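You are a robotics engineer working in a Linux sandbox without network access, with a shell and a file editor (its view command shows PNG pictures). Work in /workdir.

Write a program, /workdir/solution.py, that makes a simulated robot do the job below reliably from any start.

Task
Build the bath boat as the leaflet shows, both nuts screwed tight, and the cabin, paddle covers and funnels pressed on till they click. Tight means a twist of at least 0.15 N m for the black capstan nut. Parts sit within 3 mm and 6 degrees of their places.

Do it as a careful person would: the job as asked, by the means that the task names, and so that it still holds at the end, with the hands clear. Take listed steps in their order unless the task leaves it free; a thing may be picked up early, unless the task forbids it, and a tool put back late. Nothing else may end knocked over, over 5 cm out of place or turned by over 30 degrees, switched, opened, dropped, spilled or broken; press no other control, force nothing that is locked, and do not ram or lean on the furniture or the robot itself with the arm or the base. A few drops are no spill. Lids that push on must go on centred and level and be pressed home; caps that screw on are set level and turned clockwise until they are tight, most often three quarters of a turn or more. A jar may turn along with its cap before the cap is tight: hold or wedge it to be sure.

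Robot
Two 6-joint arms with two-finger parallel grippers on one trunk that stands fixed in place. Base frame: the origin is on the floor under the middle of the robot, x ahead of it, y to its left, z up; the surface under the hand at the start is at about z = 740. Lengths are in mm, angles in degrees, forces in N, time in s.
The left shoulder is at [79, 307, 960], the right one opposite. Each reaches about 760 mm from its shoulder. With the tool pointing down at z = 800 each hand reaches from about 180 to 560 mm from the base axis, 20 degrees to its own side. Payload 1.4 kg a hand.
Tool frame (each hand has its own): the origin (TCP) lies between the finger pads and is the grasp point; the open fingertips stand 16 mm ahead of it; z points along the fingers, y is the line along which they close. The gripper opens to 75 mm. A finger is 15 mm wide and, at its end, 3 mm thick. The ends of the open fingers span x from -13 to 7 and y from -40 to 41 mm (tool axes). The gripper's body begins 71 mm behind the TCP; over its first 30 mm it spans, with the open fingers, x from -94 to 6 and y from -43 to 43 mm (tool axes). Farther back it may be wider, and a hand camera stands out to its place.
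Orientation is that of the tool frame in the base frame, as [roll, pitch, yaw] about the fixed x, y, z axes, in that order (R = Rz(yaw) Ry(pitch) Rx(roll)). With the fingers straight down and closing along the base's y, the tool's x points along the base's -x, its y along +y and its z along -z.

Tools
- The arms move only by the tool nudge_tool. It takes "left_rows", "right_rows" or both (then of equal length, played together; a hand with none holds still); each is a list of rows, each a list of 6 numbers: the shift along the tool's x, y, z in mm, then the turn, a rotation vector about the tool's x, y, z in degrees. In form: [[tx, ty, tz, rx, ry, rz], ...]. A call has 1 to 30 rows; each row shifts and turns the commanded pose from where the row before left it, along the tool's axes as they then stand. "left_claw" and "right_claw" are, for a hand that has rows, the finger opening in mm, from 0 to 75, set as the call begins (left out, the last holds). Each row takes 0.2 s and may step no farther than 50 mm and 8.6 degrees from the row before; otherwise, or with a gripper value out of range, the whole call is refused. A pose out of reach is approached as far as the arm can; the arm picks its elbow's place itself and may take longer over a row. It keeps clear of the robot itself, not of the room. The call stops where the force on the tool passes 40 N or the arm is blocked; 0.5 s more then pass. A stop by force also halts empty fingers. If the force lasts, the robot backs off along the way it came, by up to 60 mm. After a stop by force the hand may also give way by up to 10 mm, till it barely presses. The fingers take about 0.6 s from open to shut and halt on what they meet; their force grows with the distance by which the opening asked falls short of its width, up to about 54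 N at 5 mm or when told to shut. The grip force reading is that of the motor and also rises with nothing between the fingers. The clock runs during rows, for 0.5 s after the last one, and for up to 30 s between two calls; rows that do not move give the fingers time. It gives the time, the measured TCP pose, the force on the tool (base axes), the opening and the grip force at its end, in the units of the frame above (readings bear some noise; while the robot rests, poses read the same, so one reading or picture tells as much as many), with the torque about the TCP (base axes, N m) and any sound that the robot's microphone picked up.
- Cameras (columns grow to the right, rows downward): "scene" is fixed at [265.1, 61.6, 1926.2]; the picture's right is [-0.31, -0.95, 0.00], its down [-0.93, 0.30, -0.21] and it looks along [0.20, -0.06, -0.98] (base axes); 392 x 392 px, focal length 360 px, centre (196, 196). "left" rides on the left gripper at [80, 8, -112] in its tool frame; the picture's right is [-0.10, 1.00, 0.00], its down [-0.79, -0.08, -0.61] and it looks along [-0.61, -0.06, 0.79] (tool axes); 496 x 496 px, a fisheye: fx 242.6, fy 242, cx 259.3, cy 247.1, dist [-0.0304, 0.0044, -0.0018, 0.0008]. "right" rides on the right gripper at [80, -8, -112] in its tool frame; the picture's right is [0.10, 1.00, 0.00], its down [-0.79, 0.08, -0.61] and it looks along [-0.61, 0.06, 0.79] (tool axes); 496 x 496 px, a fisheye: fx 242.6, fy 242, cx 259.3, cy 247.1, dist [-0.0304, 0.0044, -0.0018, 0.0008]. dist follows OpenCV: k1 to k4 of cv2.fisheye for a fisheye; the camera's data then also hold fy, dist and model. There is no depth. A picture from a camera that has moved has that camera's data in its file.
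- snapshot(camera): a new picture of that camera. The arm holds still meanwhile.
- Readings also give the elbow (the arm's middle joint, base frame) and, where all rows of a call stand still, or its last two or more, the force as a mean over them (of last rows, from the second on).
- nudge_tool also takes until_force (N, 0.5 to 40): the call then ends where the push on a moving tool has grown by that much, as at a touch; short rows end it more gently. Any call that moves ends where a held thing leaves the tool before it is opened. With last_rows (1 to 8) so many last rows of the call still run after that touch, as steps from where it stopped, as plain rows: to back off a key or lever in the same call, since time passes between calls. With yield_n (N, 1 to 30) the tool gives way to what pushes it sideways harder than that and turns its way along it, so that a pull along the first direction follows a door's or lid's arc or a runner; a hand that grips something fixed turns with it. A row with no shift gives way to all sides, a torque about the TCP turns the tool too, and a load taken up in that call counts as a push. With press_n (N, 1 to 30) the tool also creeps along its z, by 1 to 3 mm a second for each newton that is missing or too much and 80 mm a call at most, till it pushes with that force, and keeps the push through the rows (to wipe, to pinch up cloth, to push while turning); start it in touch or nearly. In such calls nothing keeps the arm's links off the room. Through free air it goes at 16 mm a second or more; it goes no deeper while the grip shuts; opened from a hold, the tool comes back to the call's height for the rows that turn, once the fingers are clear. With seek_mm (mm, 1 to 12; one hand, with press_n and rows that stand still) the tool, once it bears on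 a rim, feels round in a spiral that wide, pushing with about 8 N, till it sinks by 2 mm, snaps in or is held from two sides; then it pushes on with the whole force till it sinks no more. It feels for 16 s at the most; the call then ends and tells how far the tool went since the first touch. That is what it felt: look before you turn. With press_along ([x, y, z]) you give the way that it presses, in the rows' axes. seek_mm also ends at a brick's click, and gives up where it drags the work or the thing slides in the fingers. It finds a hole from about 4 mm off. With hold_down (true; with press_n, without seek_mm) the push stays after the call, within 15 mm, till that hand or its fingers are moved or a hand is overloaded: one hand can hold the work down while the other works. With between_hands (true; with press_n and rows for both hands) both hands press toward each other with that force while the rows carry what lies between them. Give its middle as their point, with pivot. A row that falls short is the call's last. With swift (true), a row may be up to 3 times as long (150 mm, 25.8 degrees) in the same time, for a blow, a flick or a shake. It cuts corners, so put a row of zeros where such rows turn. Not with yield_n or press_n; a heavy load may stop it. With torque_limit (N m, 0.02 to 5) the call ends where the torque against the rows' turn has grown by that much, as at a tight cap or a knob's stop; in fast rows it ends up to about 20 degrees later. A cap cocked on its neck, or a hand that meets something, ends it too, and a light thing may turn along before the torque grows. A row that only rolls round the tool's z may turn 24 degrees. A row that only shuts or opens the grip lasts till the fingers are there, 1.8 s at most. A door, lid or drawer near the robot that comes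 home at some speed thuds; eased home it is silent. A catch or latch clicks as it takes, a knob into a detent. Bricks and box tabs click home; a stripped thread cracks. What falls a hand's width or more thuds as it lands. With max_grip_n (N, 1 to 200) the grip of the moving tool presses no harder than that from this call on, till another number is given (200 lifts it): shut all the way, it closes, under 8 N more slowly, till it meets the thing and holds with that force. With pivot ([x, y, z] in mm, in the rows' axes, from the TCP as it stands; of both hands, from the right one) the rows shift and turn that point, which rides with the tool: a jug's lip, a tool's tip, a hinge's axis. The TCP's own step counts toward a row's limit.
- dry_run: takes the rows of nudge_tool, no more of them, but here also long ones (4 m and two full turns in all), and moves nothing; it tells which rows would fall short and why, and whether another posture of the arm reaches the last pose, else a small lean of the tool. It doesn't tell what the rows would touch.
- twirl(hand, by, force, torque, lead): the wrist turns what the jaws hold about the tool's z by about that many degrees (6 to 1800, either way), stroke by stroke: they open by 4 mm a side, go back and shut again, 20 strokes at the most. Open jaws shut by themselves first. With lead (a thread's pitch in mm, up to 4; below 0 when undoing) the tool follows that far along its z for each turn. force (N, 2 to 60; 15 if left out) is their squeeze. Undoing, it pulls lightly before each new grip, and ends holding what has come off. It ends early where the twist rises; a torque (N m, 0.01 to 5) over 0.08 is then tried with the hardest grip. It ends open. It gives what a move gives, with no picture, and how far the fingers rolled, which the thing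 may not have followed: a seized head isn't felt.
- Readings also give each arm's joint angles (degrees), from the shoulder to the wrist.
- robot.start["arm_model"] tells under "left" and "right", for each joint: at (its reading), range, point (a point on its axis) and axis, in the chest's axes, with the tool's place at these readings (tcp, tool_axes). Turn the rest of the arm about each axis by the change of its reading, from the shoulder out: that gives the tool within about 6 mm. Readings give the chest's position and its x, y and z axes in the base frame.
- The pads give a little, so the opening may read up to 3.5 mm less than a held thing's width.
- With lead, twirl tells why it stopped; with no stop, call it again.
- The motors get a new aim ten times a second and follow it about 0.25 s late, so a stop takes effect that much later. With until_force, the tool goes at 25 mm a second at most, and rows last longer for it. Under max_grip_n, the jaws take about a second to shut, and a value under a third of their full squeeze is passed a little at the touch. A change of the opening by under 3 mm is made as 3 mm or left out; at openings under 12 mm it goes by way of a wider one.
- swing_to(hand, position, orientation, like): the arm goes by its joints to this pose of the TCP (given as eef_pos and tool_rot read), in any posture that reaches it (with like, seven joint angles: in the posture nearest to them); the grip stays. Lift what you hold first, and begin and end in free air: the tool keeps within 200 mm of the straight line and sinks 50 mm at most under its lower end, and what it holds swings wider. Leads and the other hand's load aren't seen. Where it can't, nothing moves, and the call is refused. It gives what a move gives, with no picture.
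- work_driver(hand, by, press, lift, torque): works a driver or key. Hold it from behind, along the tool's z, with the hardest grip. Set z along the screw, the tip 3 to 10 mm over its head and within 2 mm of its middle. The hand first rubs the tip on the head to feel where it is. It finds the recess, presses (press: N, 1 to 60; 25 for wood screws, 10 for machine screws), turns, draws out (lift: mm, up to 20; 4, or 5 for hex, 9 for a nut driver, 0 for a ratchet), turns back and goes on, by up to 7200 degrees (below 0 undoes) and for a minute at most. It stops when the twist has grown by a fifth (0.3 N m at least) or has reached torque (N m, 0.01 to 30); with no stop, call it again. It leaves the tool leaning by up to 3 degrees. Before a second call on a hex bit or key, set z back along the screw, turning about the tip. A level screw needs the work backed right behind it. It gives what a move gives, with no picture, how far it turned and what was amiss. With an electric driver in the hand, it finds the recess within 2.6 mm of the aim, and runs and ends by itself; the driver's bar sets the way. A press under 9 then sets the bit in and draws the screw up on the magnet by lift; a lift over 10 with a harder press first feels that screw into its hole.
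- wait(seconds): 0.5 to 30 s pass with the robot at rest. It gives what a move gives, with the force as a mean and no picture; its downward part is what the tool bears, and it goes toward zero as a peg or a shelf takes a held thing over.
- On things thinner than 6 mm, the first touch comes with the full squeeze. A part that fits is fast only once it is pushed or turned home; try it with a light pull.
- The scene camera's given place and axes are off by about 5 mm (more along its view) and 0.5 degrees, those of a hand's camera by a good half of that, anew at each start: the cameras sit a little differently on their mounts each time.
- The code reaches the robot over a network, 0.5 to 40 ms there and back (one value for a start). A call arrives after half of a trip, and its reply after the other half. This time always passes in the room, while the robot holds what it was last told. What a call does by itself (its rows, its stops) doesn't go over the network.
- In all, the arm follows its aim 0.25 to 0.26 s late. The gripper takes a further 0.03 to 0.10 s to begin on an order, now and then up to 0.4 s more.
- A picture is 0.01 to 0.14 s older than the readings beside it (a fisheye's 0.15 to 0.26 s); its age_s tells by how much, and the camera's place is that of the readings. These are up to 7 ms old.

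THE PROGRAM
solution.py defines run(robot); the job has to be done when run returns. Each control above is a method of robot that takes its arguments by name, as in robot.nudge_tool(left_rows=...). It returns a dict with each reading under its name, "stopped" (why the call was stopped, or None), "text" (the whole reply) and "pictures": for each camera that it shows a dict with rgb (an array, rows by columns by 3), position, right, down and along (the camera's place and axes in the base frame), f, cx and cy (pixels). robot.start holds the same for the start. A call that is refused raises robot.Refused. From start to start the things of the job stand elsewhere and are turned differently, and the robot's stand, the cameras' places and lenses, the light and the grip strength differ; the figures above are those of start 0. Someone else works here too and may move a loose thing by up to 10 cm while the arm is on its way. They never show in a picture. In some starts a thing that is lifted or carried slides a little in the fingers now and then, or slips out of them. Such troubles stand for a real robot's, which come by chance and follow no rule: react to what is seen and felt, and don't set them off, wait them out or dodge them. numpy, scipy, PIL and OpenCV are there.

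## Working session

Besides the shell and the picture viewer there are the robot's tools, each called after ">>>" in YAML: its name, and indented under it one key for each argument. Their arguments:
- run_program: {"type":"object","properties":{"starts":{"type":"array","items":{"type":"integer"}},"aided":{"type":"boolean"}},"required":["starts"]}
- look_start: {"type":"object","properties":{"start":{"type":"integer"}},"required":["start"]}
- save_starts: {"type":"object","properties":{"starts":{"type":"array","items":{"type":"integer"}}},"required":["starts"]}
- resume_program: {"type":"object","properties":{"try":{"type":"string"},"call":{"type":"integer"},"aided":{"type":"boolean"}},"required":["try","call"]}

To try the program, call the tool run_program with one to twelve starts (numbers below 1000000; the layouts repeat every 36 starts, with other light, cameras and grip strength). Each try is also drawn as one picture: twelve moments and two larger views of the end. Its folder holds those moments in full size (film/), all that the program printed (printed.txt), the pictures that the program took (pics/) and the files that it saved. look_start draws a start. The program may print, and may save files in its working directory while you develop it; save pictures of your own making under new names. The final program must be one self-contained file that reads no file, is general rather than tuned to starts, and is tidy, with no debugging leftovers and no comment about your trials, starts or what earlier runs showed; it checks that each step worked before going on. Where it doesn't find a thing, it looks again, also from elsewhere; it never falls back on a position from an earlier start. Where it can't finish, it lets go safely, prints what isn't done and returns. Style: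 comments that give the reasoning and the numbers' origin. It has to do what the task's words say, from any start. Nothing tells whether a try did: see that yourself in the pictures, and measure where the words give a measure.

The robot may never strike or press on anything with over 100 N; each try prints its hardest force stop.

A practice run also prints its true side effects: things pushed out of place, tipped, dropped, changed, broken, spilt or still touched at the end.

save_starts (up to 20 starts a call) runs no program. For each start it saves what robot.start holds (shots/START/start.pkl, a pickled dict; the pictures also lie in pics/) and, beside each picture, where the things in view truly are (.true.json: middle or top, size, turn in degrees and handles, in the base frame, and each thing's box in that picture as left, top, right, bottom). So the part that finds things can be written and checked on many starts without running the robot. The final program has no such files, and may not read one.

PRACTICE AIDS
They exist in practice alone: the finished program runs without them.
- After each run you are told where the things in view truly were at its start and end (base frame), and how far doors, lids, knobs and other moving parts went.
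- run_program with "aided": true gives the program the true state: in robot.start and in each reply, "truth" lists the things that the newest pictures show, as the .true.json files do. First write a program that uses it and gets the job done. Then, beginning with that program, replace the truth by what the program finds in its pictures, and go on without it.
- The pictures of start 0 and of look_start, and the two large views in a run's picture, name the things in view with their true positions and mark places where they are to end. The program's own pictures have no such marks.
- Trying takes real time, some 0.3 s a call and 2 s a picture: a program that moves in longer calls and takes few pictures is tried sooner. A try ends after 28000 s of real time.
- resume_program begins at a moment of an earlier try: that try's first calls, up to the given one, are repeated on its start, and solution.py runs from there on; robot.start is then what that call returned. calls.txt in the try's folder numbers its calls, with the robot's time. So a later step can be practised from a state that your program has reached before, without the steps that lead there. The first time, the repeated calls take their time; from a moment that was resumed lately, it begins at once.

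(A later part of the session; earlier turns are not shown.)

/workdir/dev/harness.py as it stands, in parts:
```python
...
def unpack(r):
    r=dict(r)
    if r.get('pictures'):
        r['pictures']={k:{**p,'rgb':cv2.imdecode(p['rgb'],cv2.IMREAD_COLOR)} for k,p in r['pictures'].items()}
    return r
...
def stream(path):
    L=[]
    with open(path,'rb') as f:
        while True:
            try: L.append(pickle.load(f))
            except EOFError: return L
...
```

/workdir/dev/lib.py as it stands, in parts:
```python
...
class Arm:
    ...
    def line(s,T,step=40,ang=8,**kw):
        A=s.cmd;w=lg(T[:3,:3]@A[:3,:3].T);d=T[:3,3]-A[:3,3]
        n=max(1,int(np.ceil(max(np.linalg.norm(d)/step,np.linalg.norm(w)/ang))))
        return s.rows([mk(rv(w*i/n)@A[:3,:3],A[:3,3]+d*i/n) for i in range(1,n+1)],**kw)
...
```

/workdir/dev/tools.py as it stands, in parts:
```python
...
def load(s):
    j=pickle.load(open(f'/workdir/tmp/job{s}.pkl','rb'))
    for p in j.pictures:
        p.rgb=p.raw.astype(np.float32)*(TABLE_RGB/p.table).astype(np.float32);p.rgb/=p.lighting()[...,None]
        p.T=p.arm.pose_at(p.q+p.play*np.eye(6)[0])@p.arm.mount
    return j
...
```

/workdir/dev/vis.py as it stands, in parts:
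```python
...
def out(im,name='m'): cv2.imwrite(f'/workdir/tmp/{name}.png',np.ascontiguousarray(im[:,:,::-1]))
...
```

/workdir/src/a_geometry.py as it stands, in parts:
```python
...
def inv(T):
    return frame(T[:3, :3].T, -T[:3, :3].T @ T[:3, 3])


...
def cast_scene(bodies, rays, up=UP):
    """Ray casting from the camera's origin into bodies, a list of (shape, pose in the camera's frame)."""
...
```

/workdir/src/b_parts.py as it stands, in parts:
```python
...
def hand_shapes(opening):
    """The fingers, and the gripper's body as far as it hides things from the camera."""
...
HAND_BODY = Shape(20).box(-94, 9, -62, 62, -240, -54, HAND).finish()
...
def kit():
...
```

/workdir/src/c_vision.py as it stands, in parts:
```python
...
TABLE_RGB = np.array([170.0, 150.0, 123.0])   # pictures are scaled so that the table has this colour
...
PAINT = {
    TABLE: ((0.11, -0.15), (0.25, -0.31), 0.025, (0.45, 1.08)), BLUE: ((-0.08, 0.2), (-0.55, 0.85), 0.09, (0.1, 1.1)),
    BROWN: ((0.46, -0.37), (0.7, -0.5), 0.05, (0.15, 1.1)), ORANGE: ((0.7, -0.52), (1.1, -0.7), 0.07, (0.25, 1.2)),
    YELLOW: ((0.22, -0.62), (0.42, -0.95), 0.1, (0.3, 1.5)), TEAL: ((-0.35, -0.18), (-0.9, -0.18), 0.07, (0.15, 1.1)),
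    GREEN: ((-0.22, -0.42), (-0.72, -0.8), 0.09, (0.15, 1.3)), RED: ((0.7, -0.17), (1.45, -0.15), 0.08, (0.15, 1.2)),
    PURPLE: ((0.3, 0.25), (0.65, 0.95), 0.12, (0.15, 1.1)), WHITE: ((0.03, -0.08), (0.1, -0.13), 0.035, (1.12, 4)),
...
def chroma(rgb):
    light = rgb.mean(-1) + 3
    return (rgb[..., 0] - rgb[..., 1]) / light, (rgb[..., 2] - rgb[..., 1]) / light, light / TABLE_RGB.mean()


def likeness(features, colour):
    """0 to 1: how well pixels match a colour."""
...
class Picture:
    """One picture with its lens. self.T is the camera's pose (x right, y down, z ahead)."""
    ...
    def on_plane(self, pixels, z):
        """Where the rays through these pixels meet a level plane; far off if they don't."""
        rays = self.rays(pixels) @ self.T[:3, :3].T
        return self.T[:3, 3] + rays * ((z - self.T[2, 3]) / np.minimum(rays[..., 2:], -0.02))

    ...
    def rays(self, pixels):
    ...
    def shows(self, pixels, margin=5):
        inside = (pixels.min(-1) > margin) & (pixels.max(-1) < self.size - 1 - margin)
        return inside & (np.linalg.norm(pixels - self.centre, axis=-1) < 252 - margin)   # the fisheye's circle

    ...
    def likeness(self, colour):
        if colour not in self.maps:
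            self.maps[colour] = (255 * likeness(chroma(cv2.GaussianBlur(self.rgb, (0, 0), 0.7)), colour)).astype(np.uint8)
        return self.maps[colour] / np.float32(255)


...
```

View /workdir/tmp/m.png

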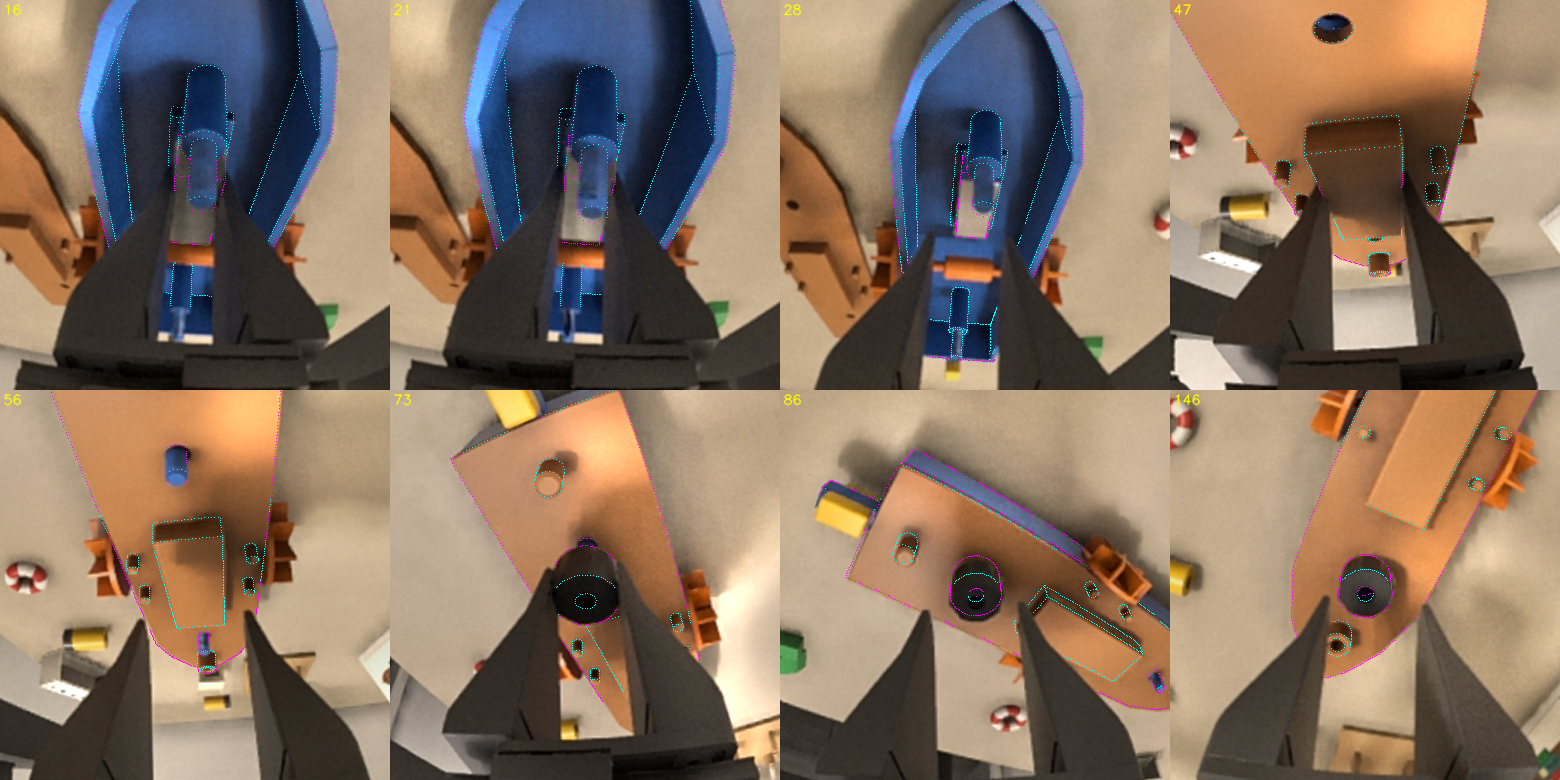

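```bash
cd /workdir && tail -n +196 runs/022_start9/log.txt | cut -c1-160| head -12; ls -l --time-style=full-iso runs/022_start9/state*.pkl | awk '{print $7,$9}' | cut -c1-8,38-; for c in 200 228 256 286 346 422 477; do grep "^$c " runs/022_start9/calls.txt; done; cd dev; export OMP_NUM_THREADS=1; python3 lk.py 022_start9 173 203 251 263:green 277:green 222:cabin  half=130 N=390 cols=3
```

```text
  #282 see cover 0.87/0.82/343
  #286 see cover 0.78/0.66/293
  held: span 36.0 pinch [-0.9 -0.2  8.2] planned [0. 0. 8.] turned [-0.1 -0.1  0.1]
 put red cover at [292. 140.] lean 0 call 486
  #288 see cover 0.77/0.75/293
  #294 see cover 0.89/0.84/295
 pick red cover right at [291. 140.] lean 10 w 56.0 skew 0 cost 1.5 call 494
  #297 see cover 0.89/0.83/283
  #300 see cover 0.88/0.79/338
  #305 see cover 0.81/0.48/304
  held: span 55.6 pinch [ 0.9 -0.   9.6] planned [0. 0. 8.] turned [-0.1  1.  -0.1]
Traceback (most recent call last):
21:40:14ate4.pkl
21:41:12ate5.pkl
21:47:53ate6.pkl
21:57:23ate7.pkl
22:00:54ate8.pkl
22:03:57ate9.pkl
200 296.2 s snapshot
228 344.2 s snapshot
256 388.5 s snapshot
286 593.9 s snapshot
346 877.5 s snapshot
422 1004.5 s snapshot
477 1098.2 s snapshot
```

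View /workdir/tmp/m.png

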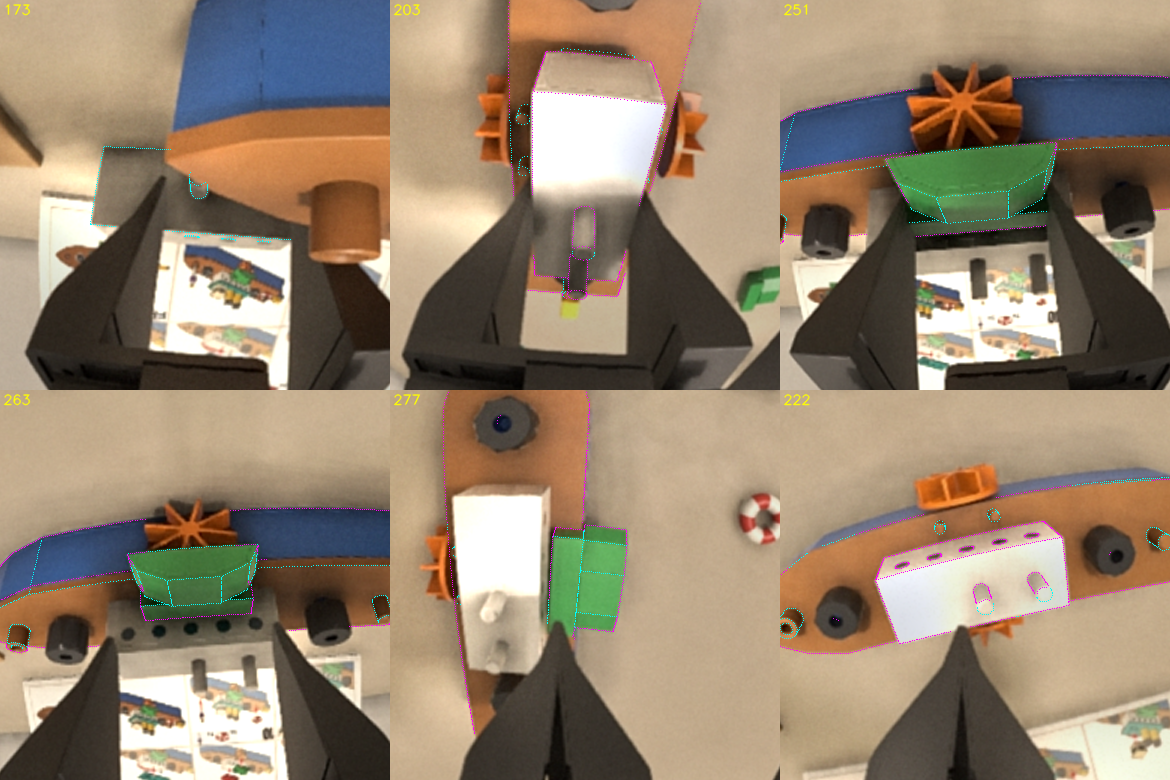

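```bash
cd /workdir/dev; export OMP_NUM_THREADS=1; cat > t_col.py <<'E'
from tools import *
K={t.name:t for t in kit()}
def looks(run,every=1):
    L={}
    for l in stream(f'/workdir/runs/{run}/looks.pkl'): L.setdefault(l[0],[]).append(l)
    ns=set(sorted(L)[::every])
    with open(f'/workdir/runs/{run}/calls.pkl','rb') as f:
        for i in range(max(ns)+1):
            c=pickle.load(f)
            if i in ns: yield i,unpack(c[2])['pictures'][L[i][-1][2]],L[i]
if __name__=='__main__':
  S={};tabs=[]
  for run in sys.argv[1:]:
    usual=TABLE_RGB
    for i,d,ls in looks(run,2):
        _,T,side,mount,op,_,_,_,_,poses=ls[-1];p=Picture(d,usual);usual=p.table;tabs.append([side=='left',*chroma(p.table)])
        px=np.stack(np.meshgrid(*[np.arange(4,492,3)]*2),-1)
        names=[l[5] for l in ls if l[8]];B=[(K[k].shape,poses[k]) for k in names]+[(K[k].shape,poses[k]) for k in poses if k not in names]+[(hand_shapes(op),inv(mount)),(HAND_BODY,inv(mount))]
        _,col,own=cast_scene(B,p.rays(px.reshape(-1,2)),T[2,:3]);col=np.where(own<len(names),col,-1).reshape(px.shape[:2])
        rgb=cv2.GaussianBlur(p.rgb,(0,0),0.7)[px[...,1],px[...,0]]
        for c in set(col.ravel())-{-1,GLARE,SHADED,STRIPED}:
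            m=(cv2.erode((col==c).astype(np.uint8),np.ones((3,3)))>0)&p.shows(px);v=rgb[m]
            if len(v): S.setdefault(c,[]).append(v[np.random.randint(len(v),size=150)])
        m=(col==-1)&(own.reshape(col.shape)==-1)&p.shows(px);P=p.on_plane(px,740);m&=(abs(P[...,0]-460)<150)&(abs(P[...,1])<400)
        if m.sum(): S.setdefault(0,[]).append(rgb[m][np.random.randint(m.sum(),size=60)])
  t=np.array(tabs);print([(t[t[:,0]==k].mean(0),t[t[:,0]==k].std(0)) for k in(0,1)])
  im=np.full((1000,1250,3),255,np.uint8);f=lambda u,v:(np.int32((u+1.2)*420),np.int32((1.1-v)*420))
  for c,v in S.items():
    v=np.vstack(v);ch=chroma(v);x,y=f(ch[0],ch[1]);ok=(x>0)&(x<1250)&(y>0)&(y<1000);im[y[ok],x[ok]]=np.clip(v[ok]*0.9,0,255)
    print(c,len(v)//150,'like',likeness(ch,c).mean().round(2),'light',np.percentile(ch[2],[2,50,98]))
  for c,(a,b,s,_) in PAINT.items(): cv2.line(im,f(*a),f(*b),(0,0,0))
  out(im)
E
python3 t_col.py 022_start9 020_start9 014_start4
```

```text
[(array([ 0.  ,  0.15, -0.21,  1.12]), array([0.  , 0.02, 0.03, 0.14])), (array([ 1.  ,  0.14, -0.19,  1.02]), array([0.  , 0.01, 0.02, 0.16]))]
11 4 like 0.6 light [0.4  0.83 1.19]
0 39 like 0.93 light [0.5  1.01 1.34]
1 25 like 0.99 light [0.18 0.45 0.77]
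2 22 like 0.87 light [0.28 0.76 1.1 ]
12 15 like 0.97 light [0.07 0.32 0.62]
9 11 like 0.59 light [0.59 1.47 2.11]
14 7 like 0.8 light [0.29 0.55 0.94]
6 9 like 0.97 light [0.22 0.55 0.82]
7 6 like 0.99 light [0.17 0.49 0.69]
3 3 like 0.92 light [0.23 0.54 1.04]
5 3 like 0.97 light [0.27 0.6  0.77]
4 6 like 0.84 light [0.39 0.95 1.49]
10 3 like 0.66 light [0.95 1.44 2.25]
8 2 like 1.0 light [0.4  0.57 0.8 ]
```

View /workdir/tmp/m.png

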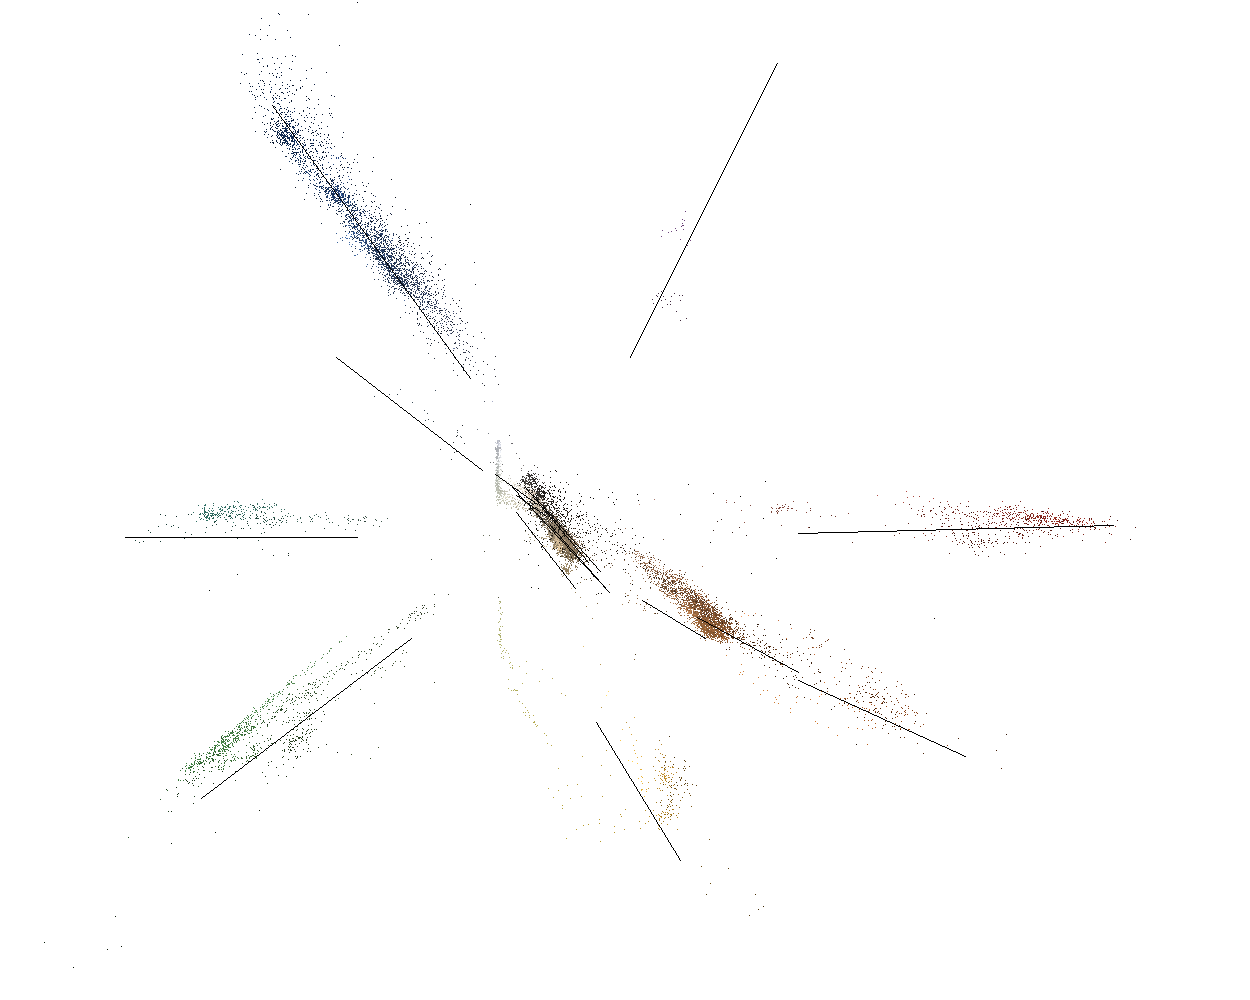

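```bash
cd /workdir; ls; wc -l src/*.py dev/*.py; cat src/a_geometry.py src/b_parts.py
```

```text
dev
pics
runs
shots
solution.py
src
start0
tmp
   272 src/a_geometry.py
   207 src/b_parts.py
   257 src/c_vision.py
   248 src/d_arm.py
   164 src/e_world.py
   168 src/f_search.py
   105 src/g_motion.py
   205 src/h_plan.py
   181 src/i_hands.py
   128 src/j_job.py
    11 dev/an1.py
    35 dev/armfit.py
    38 dev/boot.py
     9 dev/build.py
    23 dev/cal1.py
    13 dev/cal2.py
    13 dev/cal3.py
    35 dev/cal4.py
    12 dev/cal5.py
     9 dev/cal6.py
     8 dev/cal7.py
     9 dev/cal8.py
    45 dev/harness.py
    16 dev/jq.py
    45 dev/kin.py
    17 dev/lay.py
    24 dev/lens.py
   160 dev/lib.py
    23 dev/lk.py
    16 dev/m2.py
    34 dev/m3.py
    50 dev/m4.py
    47 dev/measure.py
    71 dev/shapes_param.py
     8 dev/show.py
    65 dev/spy.py
     9 dev/sub.py
     7 dev/t_a.py
    26 dev/t_b.py
    22 dev/t_body.py
    31 dev/t_c.py
    32 dev/t_col.py
    14 dev/t_d.py
    17 dev/t_e.py
    17 dev/t_f.py
    15 dev/t_find.py
    23 dev/t_g.py
    11 dev/t_h.py
    12 dev/t_i.py
    12 dev/t_j.py
    11 dev/t_k.py
     8 dev/t_l.py
    14 dev/t_m.py
    15 dev/t_mount.py
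    20 dev/t_n.py
     4 dev/t_o.py
    24 dev/t_obs.py
    15 dev/t_p.py
    45 dev/t_q.py
    27 dev/t_r.py
     8 dev/t_s.py
    10 dev/t_show.py
     7 dev/t_t.py
    21 dev/t_world.py
    13 dev/tail_body.py
    25 dev/tail_close.py
    20 dev/tail_id.py
     4 dev/tail_steps.py
     7 dev/tail_survey.py
    22 dev/tools.py
    26 dev/vis.py
  3365 total
from itertools import product
from types import SimpleNamespace

import cv2
import numpy as np
from scipy.linalg import eigh
from scipy.spatial.transform import Rotation

# ------------------------------------------------------------------ geometry
# Poses are 4 x 4 matrices in mm. A twist is (shift in mm, rotation vector in degrees).

RAD = np.pi / 180
UP = np.array([0.0, 0.0, 1.0])


def unit(v):
    v = np.asarray(v, float)
    return v / (np.linalg.norm(v, axis=-1, keepdims=True) + 1e-12)


def rot(vector):
    return cv2.Rodrigues(np.asarray(vector, float) * RAD)[0]


def about(axis, angle):
    """Rotation matrices about axis 0, 1 or 2 for any array of angles."""
    R = np.zeros(np.shape(angle) + (3, 3))
    i, j = (axis + 1) % 3, (axis + 2) % 3
    R[..., axis, axis] = 1
    R[..., i, i] = R[..., j, j] = np.cos(np.multiply(angle, RAD))
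    R[..., j, i] = np.sin(np.multiply(angle, RAD))
    R[..., i, j] = -R[..., j, i]
    return R


def rotvec(R):
    return Rotation.from_matrix(R[:3, :3]).as_rotvec(degrees=True)


def frame(R=None, p=(0, 0, 0)):
    R = np.eye(3) if R is None else R[..., :3, :3]
    T = np.zeros(np.broadcast_shapes(R.shape[:-2], np.shape(p)[:-1]) + (4, 4))
    T[..., :3, :3], T[..., :3, 3], T[..., 3, 3] = R, p, 1
    return T


def shift(x=0.0, y=0.0, z=0.0):
    return frame(None, (x, y, z))


def turn(x=0.0, y=0.0, z=0.0):
    return frame(rot((x, y, z)))


def inv(T):
    return frame(T[:3, :3].T, -T[:3, :3].T @ T[:3, 3])


def apply(T, points):
    """Points moved by a pose, or by each of a stack of poses."""
    return np.asarray(points, float) @ np.swapaxes(T[..., :3, :3], -1, -2) + (T[:3, 3] if T.ndim == 2 else T[:, None, :3, 3])


def twisted(T, twist):
    """T, shifted and turned about its own origin along the outer frame's axes."""
    return frame(rot(twist[3:]) @ T[:3, :3], T[:3, 3] + twist[:3])


def twist_to(A, B):
    return np.r_[B[:3, 3] - A[:3, 3], rotvec(B[:3, :3] @ A[:3, :3].T)]


def lever(offset):
    """Maps a body's twist about one point to its twist about the point that lies offset from it."""
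    G = np.eye(6)
    G[:3, 3:] = np.cross(np.eye(3), offset).T * RAD
    return G


def both(R):
    """Turns both halves of a twist into other axes."""
    return np.kron(np.eye(2), R[:3, :3])


def raised(T, height):
    return shift(z=height) @ T


def heading(v):
    return np.degrees(np.arctan2(v[1], v[0]))


def wrap(angle):
    return (angle + 180) % 360 - 180


def angle_between(a, b):
    return np.degrees(np.arccos(np.clip(unit(a) @ unit(b), -1, 1)))


def cross(a, b):
    return np.stack([a[..., 1] * b[..., 2] - a[..., 2] * b[..., 1], a[..., 2] * b[..., 0] - a[..., 0] * b[..., 2],
                     a[..., 0] * b[..., 1] - a[..., 1] * b[..., 0]], -1)


# -------------------------------------------------------------------- shapes

(TABLE, BLUE, BROWN, ORANGE, YELLOW, TEAL, GREEN, RED, PURPLE, WHITE, CREAM, STEEL, BLACK, WOOD, PANE,
 STRIPED, HAND, GLARE, SHADED) = range(19)
PALE = (WHITE, CREAM, STEEL)
UNKNOWN = -1


class Shape:
    """A union of convex solids. A hole cuts the solids that were added before it.

    Besides the solids (for ray casting) it holds points along its sharp edges and
    along the axes of its round parts, from which the outline in a picture follows.
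    """

    def __init__(self, spacing=1.0):
        self.spacing = spacing
        self.solids, self.edges, self.tubes, self.corners = [], [], [], []

    def _along(self, a, b):
        n = max(1, int(round(np.linalg.norm(b - a) / self.spacing)))
        return np.c_[a + np.outer((np.arange(n) + 0.5) / n, b - a), np.tile(unit(b - a), (n, 1))]

    def loft(self, low, high, colour, T=np.eye(4)):
        """The convex solid between two polygons with matching corners."""
        low, high = apply(T, low), apply(T, high)
        middle = np.r_[low, high].mean(0)
        n = len(low)
        faces = [low[:3], high[:3]] + [(low[i - 1], low[i], (high[i - 1] + high[i]) / 2) for i in range(n)]
        planes = []
        for a, b, c in faces:
            normal = unit(np.cross(b - a, c - a))
            normal = normal * np.sign(normal @ (a - middle))
            planes.append(np.r_[normal, normal @ a])
        self.solids.append((np.array(planes), None, colour))
        for i in range(n):
            self.edges += [self._along(low[i - 1], low[i]), self._along(high[i - 1], high[i]),
                           self._along(low[i], high[i])]
        if colour is not None:
            self.corners += [low, high]
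        return self

    def prism(self, outline, z0, z1, colour, T=np.eye(4)):
        return self.loft([(x, y, z0) for x, y in outline], [(x, y, z1) for x, y in outline], colour, T)

    def box(self, x0, x1, y0, y1, z0, z1, colour, T=np.eye(4)):
        return self.prism([(x0, y0), (x1, y0), (x1, y1), (x0, y1)], z0, z1, colour, T)

    def cylinder(self, x, y, radius, z0, z1, colour, T=np.eye(4), outlined=True):
        a, b = apply(T, [(x, y, z0), (x, y, z1)])
        axis = unit(b - a)
        self.solids.append((np.array([np.r_[axis, axis @ b], np.r_[-axis, -axis @ a]]), np.r_[a, axis, radius], colour))
        n = max(12, int(round(2 * np.pi * radius / self.spacing)))
        phi = (np.arange(n) + 0.5) * 2 * np.pi / n
        out = np.c_[np.cos(phi), np.sin(phi), 0 * phi] @ T[:3, :3].T
        if outlined:
            self.edges += [np.c_[end + radius * out, np.cross(axis, out)] for end in (a, b)]
        if colour is not None:
            self.corners += [end + radius * out[::max(1, n // 12)] for end in (a, b)]
            if outlined:
                line = self._along(a, b)
                self.tubes.append(np.c_[line, np.full(len(line), radius)])
        return self

    def torus(self, radius, thickness, z, colour):
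        for angle in range(0, 360, 20):
            self.cylinder(radius, 0, thickness - 0.15, -2.6, 2.6, colour, shift(z=z) @ turn(z=angle) @ turn(x=90), False)
        phi = np.linspace(0, 2 * np.pi, 90, endpoint=False)
        self.tubes.append(np.c_[radius * np.cos(phi), radius * np.sin(phi), 0 * phi + z,
                                -np.sin(phi), np.cos(phi), 0 * phi, 0 * phi + thickness])
        return self

    def finish(self, prune=True):
        self.planes = np.vstack([s[0] for s in self.solids])
        self.first = np.cumsum([0] + [len(s[0]) for s in self.solids[:-1]])
        self.round = [i for i, s in enumerate(self.solids) if s[1] is not None]
        self.axes = np.array([self.solids[i][1] for i in self.round]).reshape(-1, 7)
        self.colours = np.array([UNKNOWN if s[2] is None else s[2] for s in self.solids])
        self.holes = np.flatnonzero(self.colours == UNKNOWN)
        self.corners = np.vstack(self.corners)
        self.low, self.high = self.corners.min(0), self.corners.max(0)
        self.middle = (self.low + self.high) / 2
        self.radius = np.linalg.norm(self.corners - self.middle, axis=1).max()
        self.tubes = np.vstack(self.tubes) if self.tubes else np.zeros((0, 7))
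        self.edges = np.vstack(self.edges) if self.edges else np.zeros((0, 6))
        # Probe round each edge: it is real unless the material there is absent, solid or flat.
        tangent = self.edges[:, 3:]
        u = unit(cross(tangent, np.array([[0.31, 0.53, 0.79]])))
        v = cross(tangent, u)
        ring = np.array([self.material(self.edges[:, :3] + 0.2 * (np.cos(a) * u + np.sin(a) * v))
                         for a in np.arange(16) * np.pi / 8])
        filled = (ring != UNKNOWN).sum(0)
        painted = (np.where(ring == UNKNOWN, 99, ring).min(0) != ring.max(0)) & (filled > 0)
        real = (filled > 0) & (filled < 16) & ((filled != 8) | painted)
        self.concave = (filled > 8) & ~painted
        if prune:
            self.edges, self.concave = self.edges[real], self.concave[real]
        self.real = real
        points = np.vstack([self.corners, self.edges[:, :3], self.tubes[:, :3]])
        self.skeleton = points[np.unique(np.rint(points / 12), axis=0, return_index=True)[1]]   # a point in each 12 mm cube
        return self

    def material(self, points):
        """The colour at each point, UNKNOWN outside."""
        inside = np.maximum.reduceat(points @ self.planes[:, :3].T - self.planes[:, 3], self.first, axis=1) < 0
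        for i, (*a, radius) in zip(self.round, self.axes):
            inside[:, i] &= np.linalg.norm(cross(points - a[:3], np.array([a[3:]])), axis=1) < radius
        last = inside.shape[1] - 1 - np.argmax(inside[:, ::-1], axis=1)
        return np.where(inside.any(1), self.colours[last], UNKNOWN)

    def cast(self, origin, rays, up):
        """Distance to the first surface along each unit ray, and the colour there."""
        slope = rays @ self.planes[:, :3].T
        slope[np.abs(slope) < 1e-9] = 1e-9
        t = (self.planes[:, 3] - self.planes[:, :3] @ origin) / slope
        near = np.maximum.reduceat(np.where(slope < 0, t, 0), self.first, axis=1)
        far = np.minimum.reduceat(np.where(slope > 0, t, np.inf), self.first, axis=1)
        if self.round:
            axis = self.axes[:, 3:6]
            offset = origin - self.axes[:, :3]
            offset = offset - axis * (offset * axis).sum(1, keepdims=True)
            a, b = 1 - (rays @ axis.T) ** 2 + 1e-9, rays @ offset.T
            disc = b * b - a * ((offset ** 2).sum(1) - self.axes[:, 6] ** 2)
            root = np.sqrt(np.maximum(disc, 0))
            near[:, self.round] = np.maximum(near[:, self.round], (-b - root) / a)
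            far[:, self.round] = np.where(disc > 0, np.minimum(far[:, self.round], (-b + root) / a), -1)
        hit = near.copy()
        for h in list(self.holes) * (2 if len(self.holes) > 1 else 1):
            part = hit[:, :h]
            np.copyto(part, far[:, h:h + 1], where=(part >= near[:, h:h + 1] - 1e-6) & (part < far[:, h:h + 1]))
        hit[hit >= far] = np.inf
        hit[:, self.holes] = np.inf
        which = hit.argmin(1)
        distance = hit[np.arange(len(rays)), which]
        # Pale paint shows only where it faces up; elsewhere it takes its colour from the table.
        # Any face seen at under 11 degrees mirrors its surroundings instead of showing its own colour.
        face, colour = t == distance[:, None], self.colours[which]
        lit = (face & (np.sign(slope) * (self.planes[:, :3] @ up) < -0.5)).any(1)
        colour = np.where(np.isin(colour, PALE) & ~lit, SHADED, colour)
        colour = np.where((face & (np.abs(slope) < 0.19)).any(1), GLARE, colour)
        return distance, np.where(np.isfinite(distance), colour, UNKNOWN)

    def outline(self, eye, stride=1):
        """Candidate edge points and tangents as seen from eye: sharp edges and the limbs of round parts."""
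        centre, tangent, radius = self.tubes[::stride, :3], self.tubes[::stride, 3:6], self.tubes[::stride, 6:]
        to_eye = eye - centre
        to_eye = to_eye - tangent * (to_eye * tangent).sum(1, keepdims=True)
        lean = np.minimum(radius / (np.linalg.norm(to_eye, axis=1, keepdims=True) + 1e-9), 1)
        to_eye = unit(to_eye)
        side = cross(tangent, to_eye) * np.sqrt(1 - lean ** 2)
        limbs = [centre + radius * (lean * to_eye + sign * side) for sign in (1, -1)]
        return (np.vstack([self.edges[::stride, :3]] + limbs), np.vstack([self.edges[::stride, 3:], tangent, tangent]),
                np.r_[self.concave[::stride], np.zeros(2 * len(centre), bool)])


def cast_scene(bodies, rays, up=UP):
    """Ray casting from the camera's origin into bodies, a list of (shape, pose in the camera's frame)."""
    distance, colour, owner = np.full(len(rays), np.inf), np.full(len(rays), UNKNOWN), np.full(len(rays), -1)
    for k, (shape, T) in enumerate(bodies):
        middle = apply(T, shape.middle)
        close = np.flatnonzero(middle @ middle - np.maximum(rays @ middle, 0) ** 2 < (shape.radius + 1) ** 2)
        if len(close):
            d, c = shape.cast(-T[:3, :3].T @ T[:3, 3], rays[close] @ T[:3, :3], up @ T[:3, :3])
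            nearer = d < distance[close]
            i = close[nearer]
            distance[i], colour[i], owner[i] = d[nearer], c[nearer], k
    return distance, colour, owner
from a_geometry import *

# --------------------------------------------------------------------- parts
# All dimensions were measured in close-up pictures. Each part has its origin in the middle of
# its underside (the wheels: on their axle), with x towards the bow and z up as in the finished boat.

PLAN = [(-150, 37), (85, 37), (115, 28), (137.4, 13.8), (150, 0), (137.4, -13.8), (115, -28), (85, -37), (-150, -37)]
INSIDE = [(-146, 33), (84.4, 33), (113.3, 24.3), (134.8, 10.7), (144.6, 0), (134.8, -10.7), (113.3, -24.3), (84.4, -33),
          (-146, -33)]
RIM, DECK, CABIN, ROOF = 39.7, 5.8, 34.0, 5.0   # heights
POSTS, PEGS = (-86.0, 74.0), (-30.0, -2.0)      # x of the hull's threaded posts and of the cabin's pegs
SOCKET = (84.2, 25.0)                           # where the mast stands on the wooden holder

# A finger's sections: z, x of its back and of its front, thickness.
FINGER = ((16, -5.9, 6.3, 2.7), (-11, -25.9, 6.6, 7.3), (-45.8, -46, 6.7, 21.5), (-57, -65, 9.5, 22.4))


def hull_shape():
    s = Shape(1.5).prism(PLAN, 0, RIM, BLUE).box(-184, -150, -6.6, 6.6, 26, RIM, BLUE).prism(INSIDE, 3.8, RIM, None)
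    s.box(-178.3, -153.7, -2.7, 2.7, 26, RIM, None)
    s.box(-13.8, -6.2, 33, 37, 27.7, RIM, None).box(-13.8, -6.2, -37, -33, 27.7, RIM, None)
    s.box(2.7, 59.3, -12.3, 12.3, 3.8, 9.8, BLUE).box(5.2, 56.8, -9.8, 9.8, 3.8, 9.8, None)
    for x in POSTS:
        s.cylinder(x, 0, 6.9, 3.8, 38.9, BLUE).cylinder(x, 0, 3.8, 38.9, 60, BLUE)
    return s.finish()


def deck_shape():
    s = Shape(1.5).prism(PLAN, 0, DECK, BROWN).box(-48.4, 36.4, -15, 15, DECK, 17.6, BROWN)
    s.cylinder(-127, 0, 5.4, DECK, 20.7, BROWN)
    s.cylinder(112, 0, 7.4, DECK, 19.6, BROWN).cylinder(112, 0, 4.1, DECK, 19.6, None)
    for x, y, post in ((-25, 29.5, POSTS[0]), (5, 29.5, POSTS[1])):
        s.cylinder(x, y, 2.9, DECK, 14.2, BROWN).cylinder(x, -y, 2.9, DECK, 14.2, BROWN).cylinder(post, 0, 4.6, 0, DECK, None)
    return s.finish()


def rudder_shape():
    return Shape().box(-11.5, 11.5, -1.4, 1.4, 0, 35.1, YELLOW).box(-13.5, 13.5, -6.4, 6.4, 35.1, 47, YELLOW).finish()


def wheels_shape():
    s = Shape().cylinder(0, 0, 3, -39, 39, ORANGE, turn(x=90)).cylinder(0, 0, 6.7, -13.8, 13.8, ORANGE, turn(x=90))
    for side in (90, -90):   # the paddles may stand at any angle, so the space they sweep has no set colour
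        s.cylinder(0, 0, 23.5, 42.3, 54, GLARE, turn(x=side), False).cylinder(0, 0, 24, 39, 42.3, ORANGE, turn(x=side))
    return s.finish()


def bar_shape():
    return Shape().box(-24.6, 24.6, -8.6, 8.6, 0, 19.5, STEEL).finish()


def nut_shape():
    return Shape().cylinder(0, 0, 13, 0, 19, BLACK).cylinder(0, 0, 4, 0, 19, None).finish()


def cabin_shape():
    s = Shape().box(-47, 47, -19.5, 19.5, 0, CABIN, WHITE).box(-43.7, 43.7, -16.2, 16.2, 0, CABIN - 3, None)
    for x in PEGS:
        s.cylinder(x, 0, 3.8, CABIN, 53, WHITE)
    for x in range(-34, 35, 17):
        for side in (90, -90):
            s.cylinder(0, 0, 3.7, 19.5, 19.8, PANE, shift(x, 0, 23) @ turn(x=side))
    return s.finish()


def cover_shape(colour):
    arch = [(-31, 0), (-25.7, 11), (-11.9, 18.1), (11.9, 18.1), (25.7, 11), (31, 0)]
    return Shape().box(-28, 28, 3.6, 18.3, 0, 16.5, colour).prism(arch, 18.25, -3.6, colour, turn(x=90)).finish()


def roof_shape():
    s = Shape().box(-53, 53, -24, 24, 0, ROOF, TEAL).box(21.9, 42.1, -10.1, 10.1, ROOF, 15.7, TEAL)
    for x in PEGS:
        s.cylinder(x - 1, 0, 4.6, 0, ROOF, None)
    return s.finish()


def funnel_shape():
    return Shape().cylinder(0, 0, 10.5, 0, 32.3, YELLOW).cylinder(0, 0, 10.5, 32.3, 42, BLACK).cylinder(0, 0, 4.6, 0, 20, None).finish()


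def wheelhouse_shape():
    s = Shape().box(-14, 14, -14, 14, 0, 25.5, CREAM).box(-15.5, 15.5, -15.5, 15.5, 25.5, 28, CREAM)
    for angle in range(0, 360, 90):
        s.box(14, 14.3, -9, 9, 12.2, 21.1, PANE, turn(z=angle))
    return s.finish()


def ring_shape():
    return Shape().torus(12.4, 5.1, 5.1, STRIPED).finish()


def mast_shape():
    s = Shape().cylinder(0, 0, 3.5, 0, 72, WHITE).cylinder(0, 0, 8, 45.7, 57, PURPLE)
    return s.cylinder(0, 0, 4.5, 72, 79, YELLOW, outlined=False).finish()


def holder_shape():
    """The wooden stand of the wheels and the mast, with its origin on the table under the wheels."""
    s = Shape(1.5).box(-38, 113, -41, 41, 0, 8, WOOD).box(68, 98, -26, -15, 8, 26, WOOD)
    for y in (-25, 25):
        s.box(-10, 10, y - 3, y + 3, 8, 40, WOOD).box(-4, 4, y - 3, y + 3, 31, 40, None)
    return s.cylinder(*SOCKET, 7.3, 8, 22, WOOD).cylinder(*SOCKET, 4.1, 8, 22, None).finish()


def hand_shapes(opening):
    """The fingers, and the gripper's body as far as it hides things from the camera."""
    fingers = Shape(1.5)
    for side in (1, -1):
        rings = [[(x, side * (opening / 2 + y), z) for x, y in ((back, 0), (front, 0), (front, thick), (back, thick))]
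                 for z, back, front, thick in FINGER]
        for low, high in zip(rings, rings[1:]):
            fingers.loft(low, high, HAND)
    return fingers.finish()


HAND_BODY = Shape(20).box(-94, 9, -62, 62, -240, -54, HAND).finish()


def resting(shape, R):
    """The pose in which a shape, turned by R, lies on the plane z = 0 with its middle over the origin."""
    middle = apply(R, shape.middle)
    return shift(-middle[0], -middle[1], -apply(R, shape.corners)[:, 2].min()) @ R


class Thing:
    """A body with a pose: in the base frame, or in the tool's frame while an arm holds it.

    colours: those that give it away in a picture. rests: the ways it can be laid down.
    folds: how often it looks the same in a turn about its own z (0: round). perch: its height on the holder.
    pinches: where the fingers can take it, as (middle, the axis they close along, width, how poor a hold that is).
    """

    def __init__(self, name, shape, colours=(), pinches=(), rests=(turn(),), folds=1, perch=0.0):
        self.name, self.shape, self.colours, self.pinches, self.folds = name, shape, colours, pinches, folds
        self.rests = [resting(shape, R) for R in rests]
        self.stands = [raised(resting(shape, turn()), perch)] if perch else self.rests   # how it may be found
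        self.symmetries = np.array([turn(z=angle) for angle in np.arange(0, 360, 360 / (folds or 24))])
        if name == 'wheels':
            self.symmetries = np.array([turn(y=angle) @ S for angle in range(0, 360, 15) for S in self.symmetries])
        side = np.sort(shape.high - shape.low)
        self.least = 0.04 * side[1] * side[2] if name in ('mast', 'life ring') else 0.15 * side[0] * side[2]
        self.T, self.holder, self.states = None, None, None

    def pose(self):
        return self.holder.pose() @ self.T if self.holder else self.T

    def middle(self):
        return apply(self.pose(), self.shape.middle)


def kit():
    X, Y, Z = 0, 1, 2
    on_side = (turn(), turn(x=90), turn(x=-90))
    nut = nut_shape(), [BLACK], [((0, 0, 13), X, 26, 0)]
    funnel = funnel_shape(), [YELLOW], [((0, 0, 31), X, 21.2, 0), ((0, 0, 21), Z, 42, 1)], on_side[:2]
    cover = [((0, 8, 12), X, 56, 0), ((0, 0, 11), Y, 36.5, 0.3)]
    return [
        Thing('hull', hull_shape(), [BLUE], [((x, y, 30), Y, 4, 0) for x in (-26, 6) for y in (-35, 35)]),
        Thing('deck', deck_shape(), [BROWN],
              [((-8, 0, 14), Y, 30, 0)] + [((-10, y, 12.8), X, 35.8, 2) for y in (-29.5, 29.5)]),
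        Thing('wheels', wheels_shape(), [ORANGE], [((0, 0, 0), X, 12.8, 0)], folds=2, perch=10),
        Thing('rudder', rudder_shape(), [YELLOW], [((0, 1.7, 42.7), X, 27, 0)], [turn(x=82)], 2),
        Thing('cabin', cabin_shape(), [WHITE], [((0, 0, 28), Y, 39, 0), ((-16, 0, 45), X, 35.6, 1)]
              + [((15, y, CABIN / 2), Z, CABIN, 1) for y in (-14, 14)], on_side),
        Thing('green cover', cover_shape(GREEN), [GREEN], cover),
        Thing('red cover', cover_shape(RED), [RED], cover),
        Thing('roof', roof_shape(), [TEAL], [((31.6, 0, 12), axis, 20.2, 0) for axis in (X, Y)]),
        Thing('first nut', *nut, folds=0),
        Thing('second nut', *nut, folds=0),
        Thing('first funnel', *funnel, folds=0),
        Thing('second funnel', *funnel, folds=0),
        Thing('life ring', ring_shape(), [RED], [((0, 0, 5.1), X, 35, 0)], folds=0),
        Thing('mast', mast_shape(), [PURPLE], [((0, 0, 51.3), X, 16, 0)], [turn(x=85)], 0, perch=8),
        Thing('ballast bar', bar_shape(), [STEEL], [((0, 0, 15), Y, 17.6, 0), ((0, 0, 15), X, 50, 0.5)], folds=2),
        Thing('wheelhouse', wheelhouse_shape(), [CREAM], [((0, 0, 25), X, 31, 0)], folds=4),
        Thing('holder', holder_shape())]


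class Slot:
    """Where a part belongs: its pose on the part below, and how far it slides down to get there.

    A part that clicks has a spot to press on, right over what it clicks onto.
    """

    def __init__(self, part, base, T, depth, spot=None):
        self.part, self.base, self.T, self.depth, self.spot = part, base, T, depth, spot
        self.threaded = 'nut' in part


# The leaflet's steps, in its order.
SLOTS = (
    Slot('rudder', 'hull', shift(-166, 0, RIM - 34.6), 34.6),
    Slot('wheels', 'hull', shift(-10, 0, 30.8), 10),
    Slot('ballast bar', 'hull', shift(31, 0, 3.8), 6),
    Slot('deck', 'hull', shift(z=RIM), 20.3),
    Slot('first nut', 'hull', shift(POSTS[0], 0, RIM + DECK), 14.5),
    Slot('second nut', 'hull', shift(POSTS[1], 0, RIM + DECK), 14.5),
    Slot('cabin', 'deck', shift(-6, 0, DECK), 12, (11, 0, CABIN)),
    Slot('green cover', 'deck', shift(-10, -40.4, DECK), 8.7, (0, 10, 16.5)),
    Slot('red cover', 'deck', shift(-10, 40.4, DECK) @ turn(z=180), 8.7, (0, 10, 16.5)),
    Slot('roof', 'cabin', shift(1, 0, CABIN), 19),
    Slot('first funnel', 'cabin', shift(PEGS[0], 0, CABIN + ROOF), 14, (0, 0, 42)),
    Slot('second funnel', 'cabin', shift(PEGS[1], 0, CABIN + ROOF), 14, (0, 0, 42)),
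    Slot('wheelhouse', 'roof', shift(32, 0, ROOF), 11),
    Slot('life ring', 'deck', shift(-127, 0, DECK), 13),
    Slot('mast', 'deck', shift(112, 0, DECK), 14))
```

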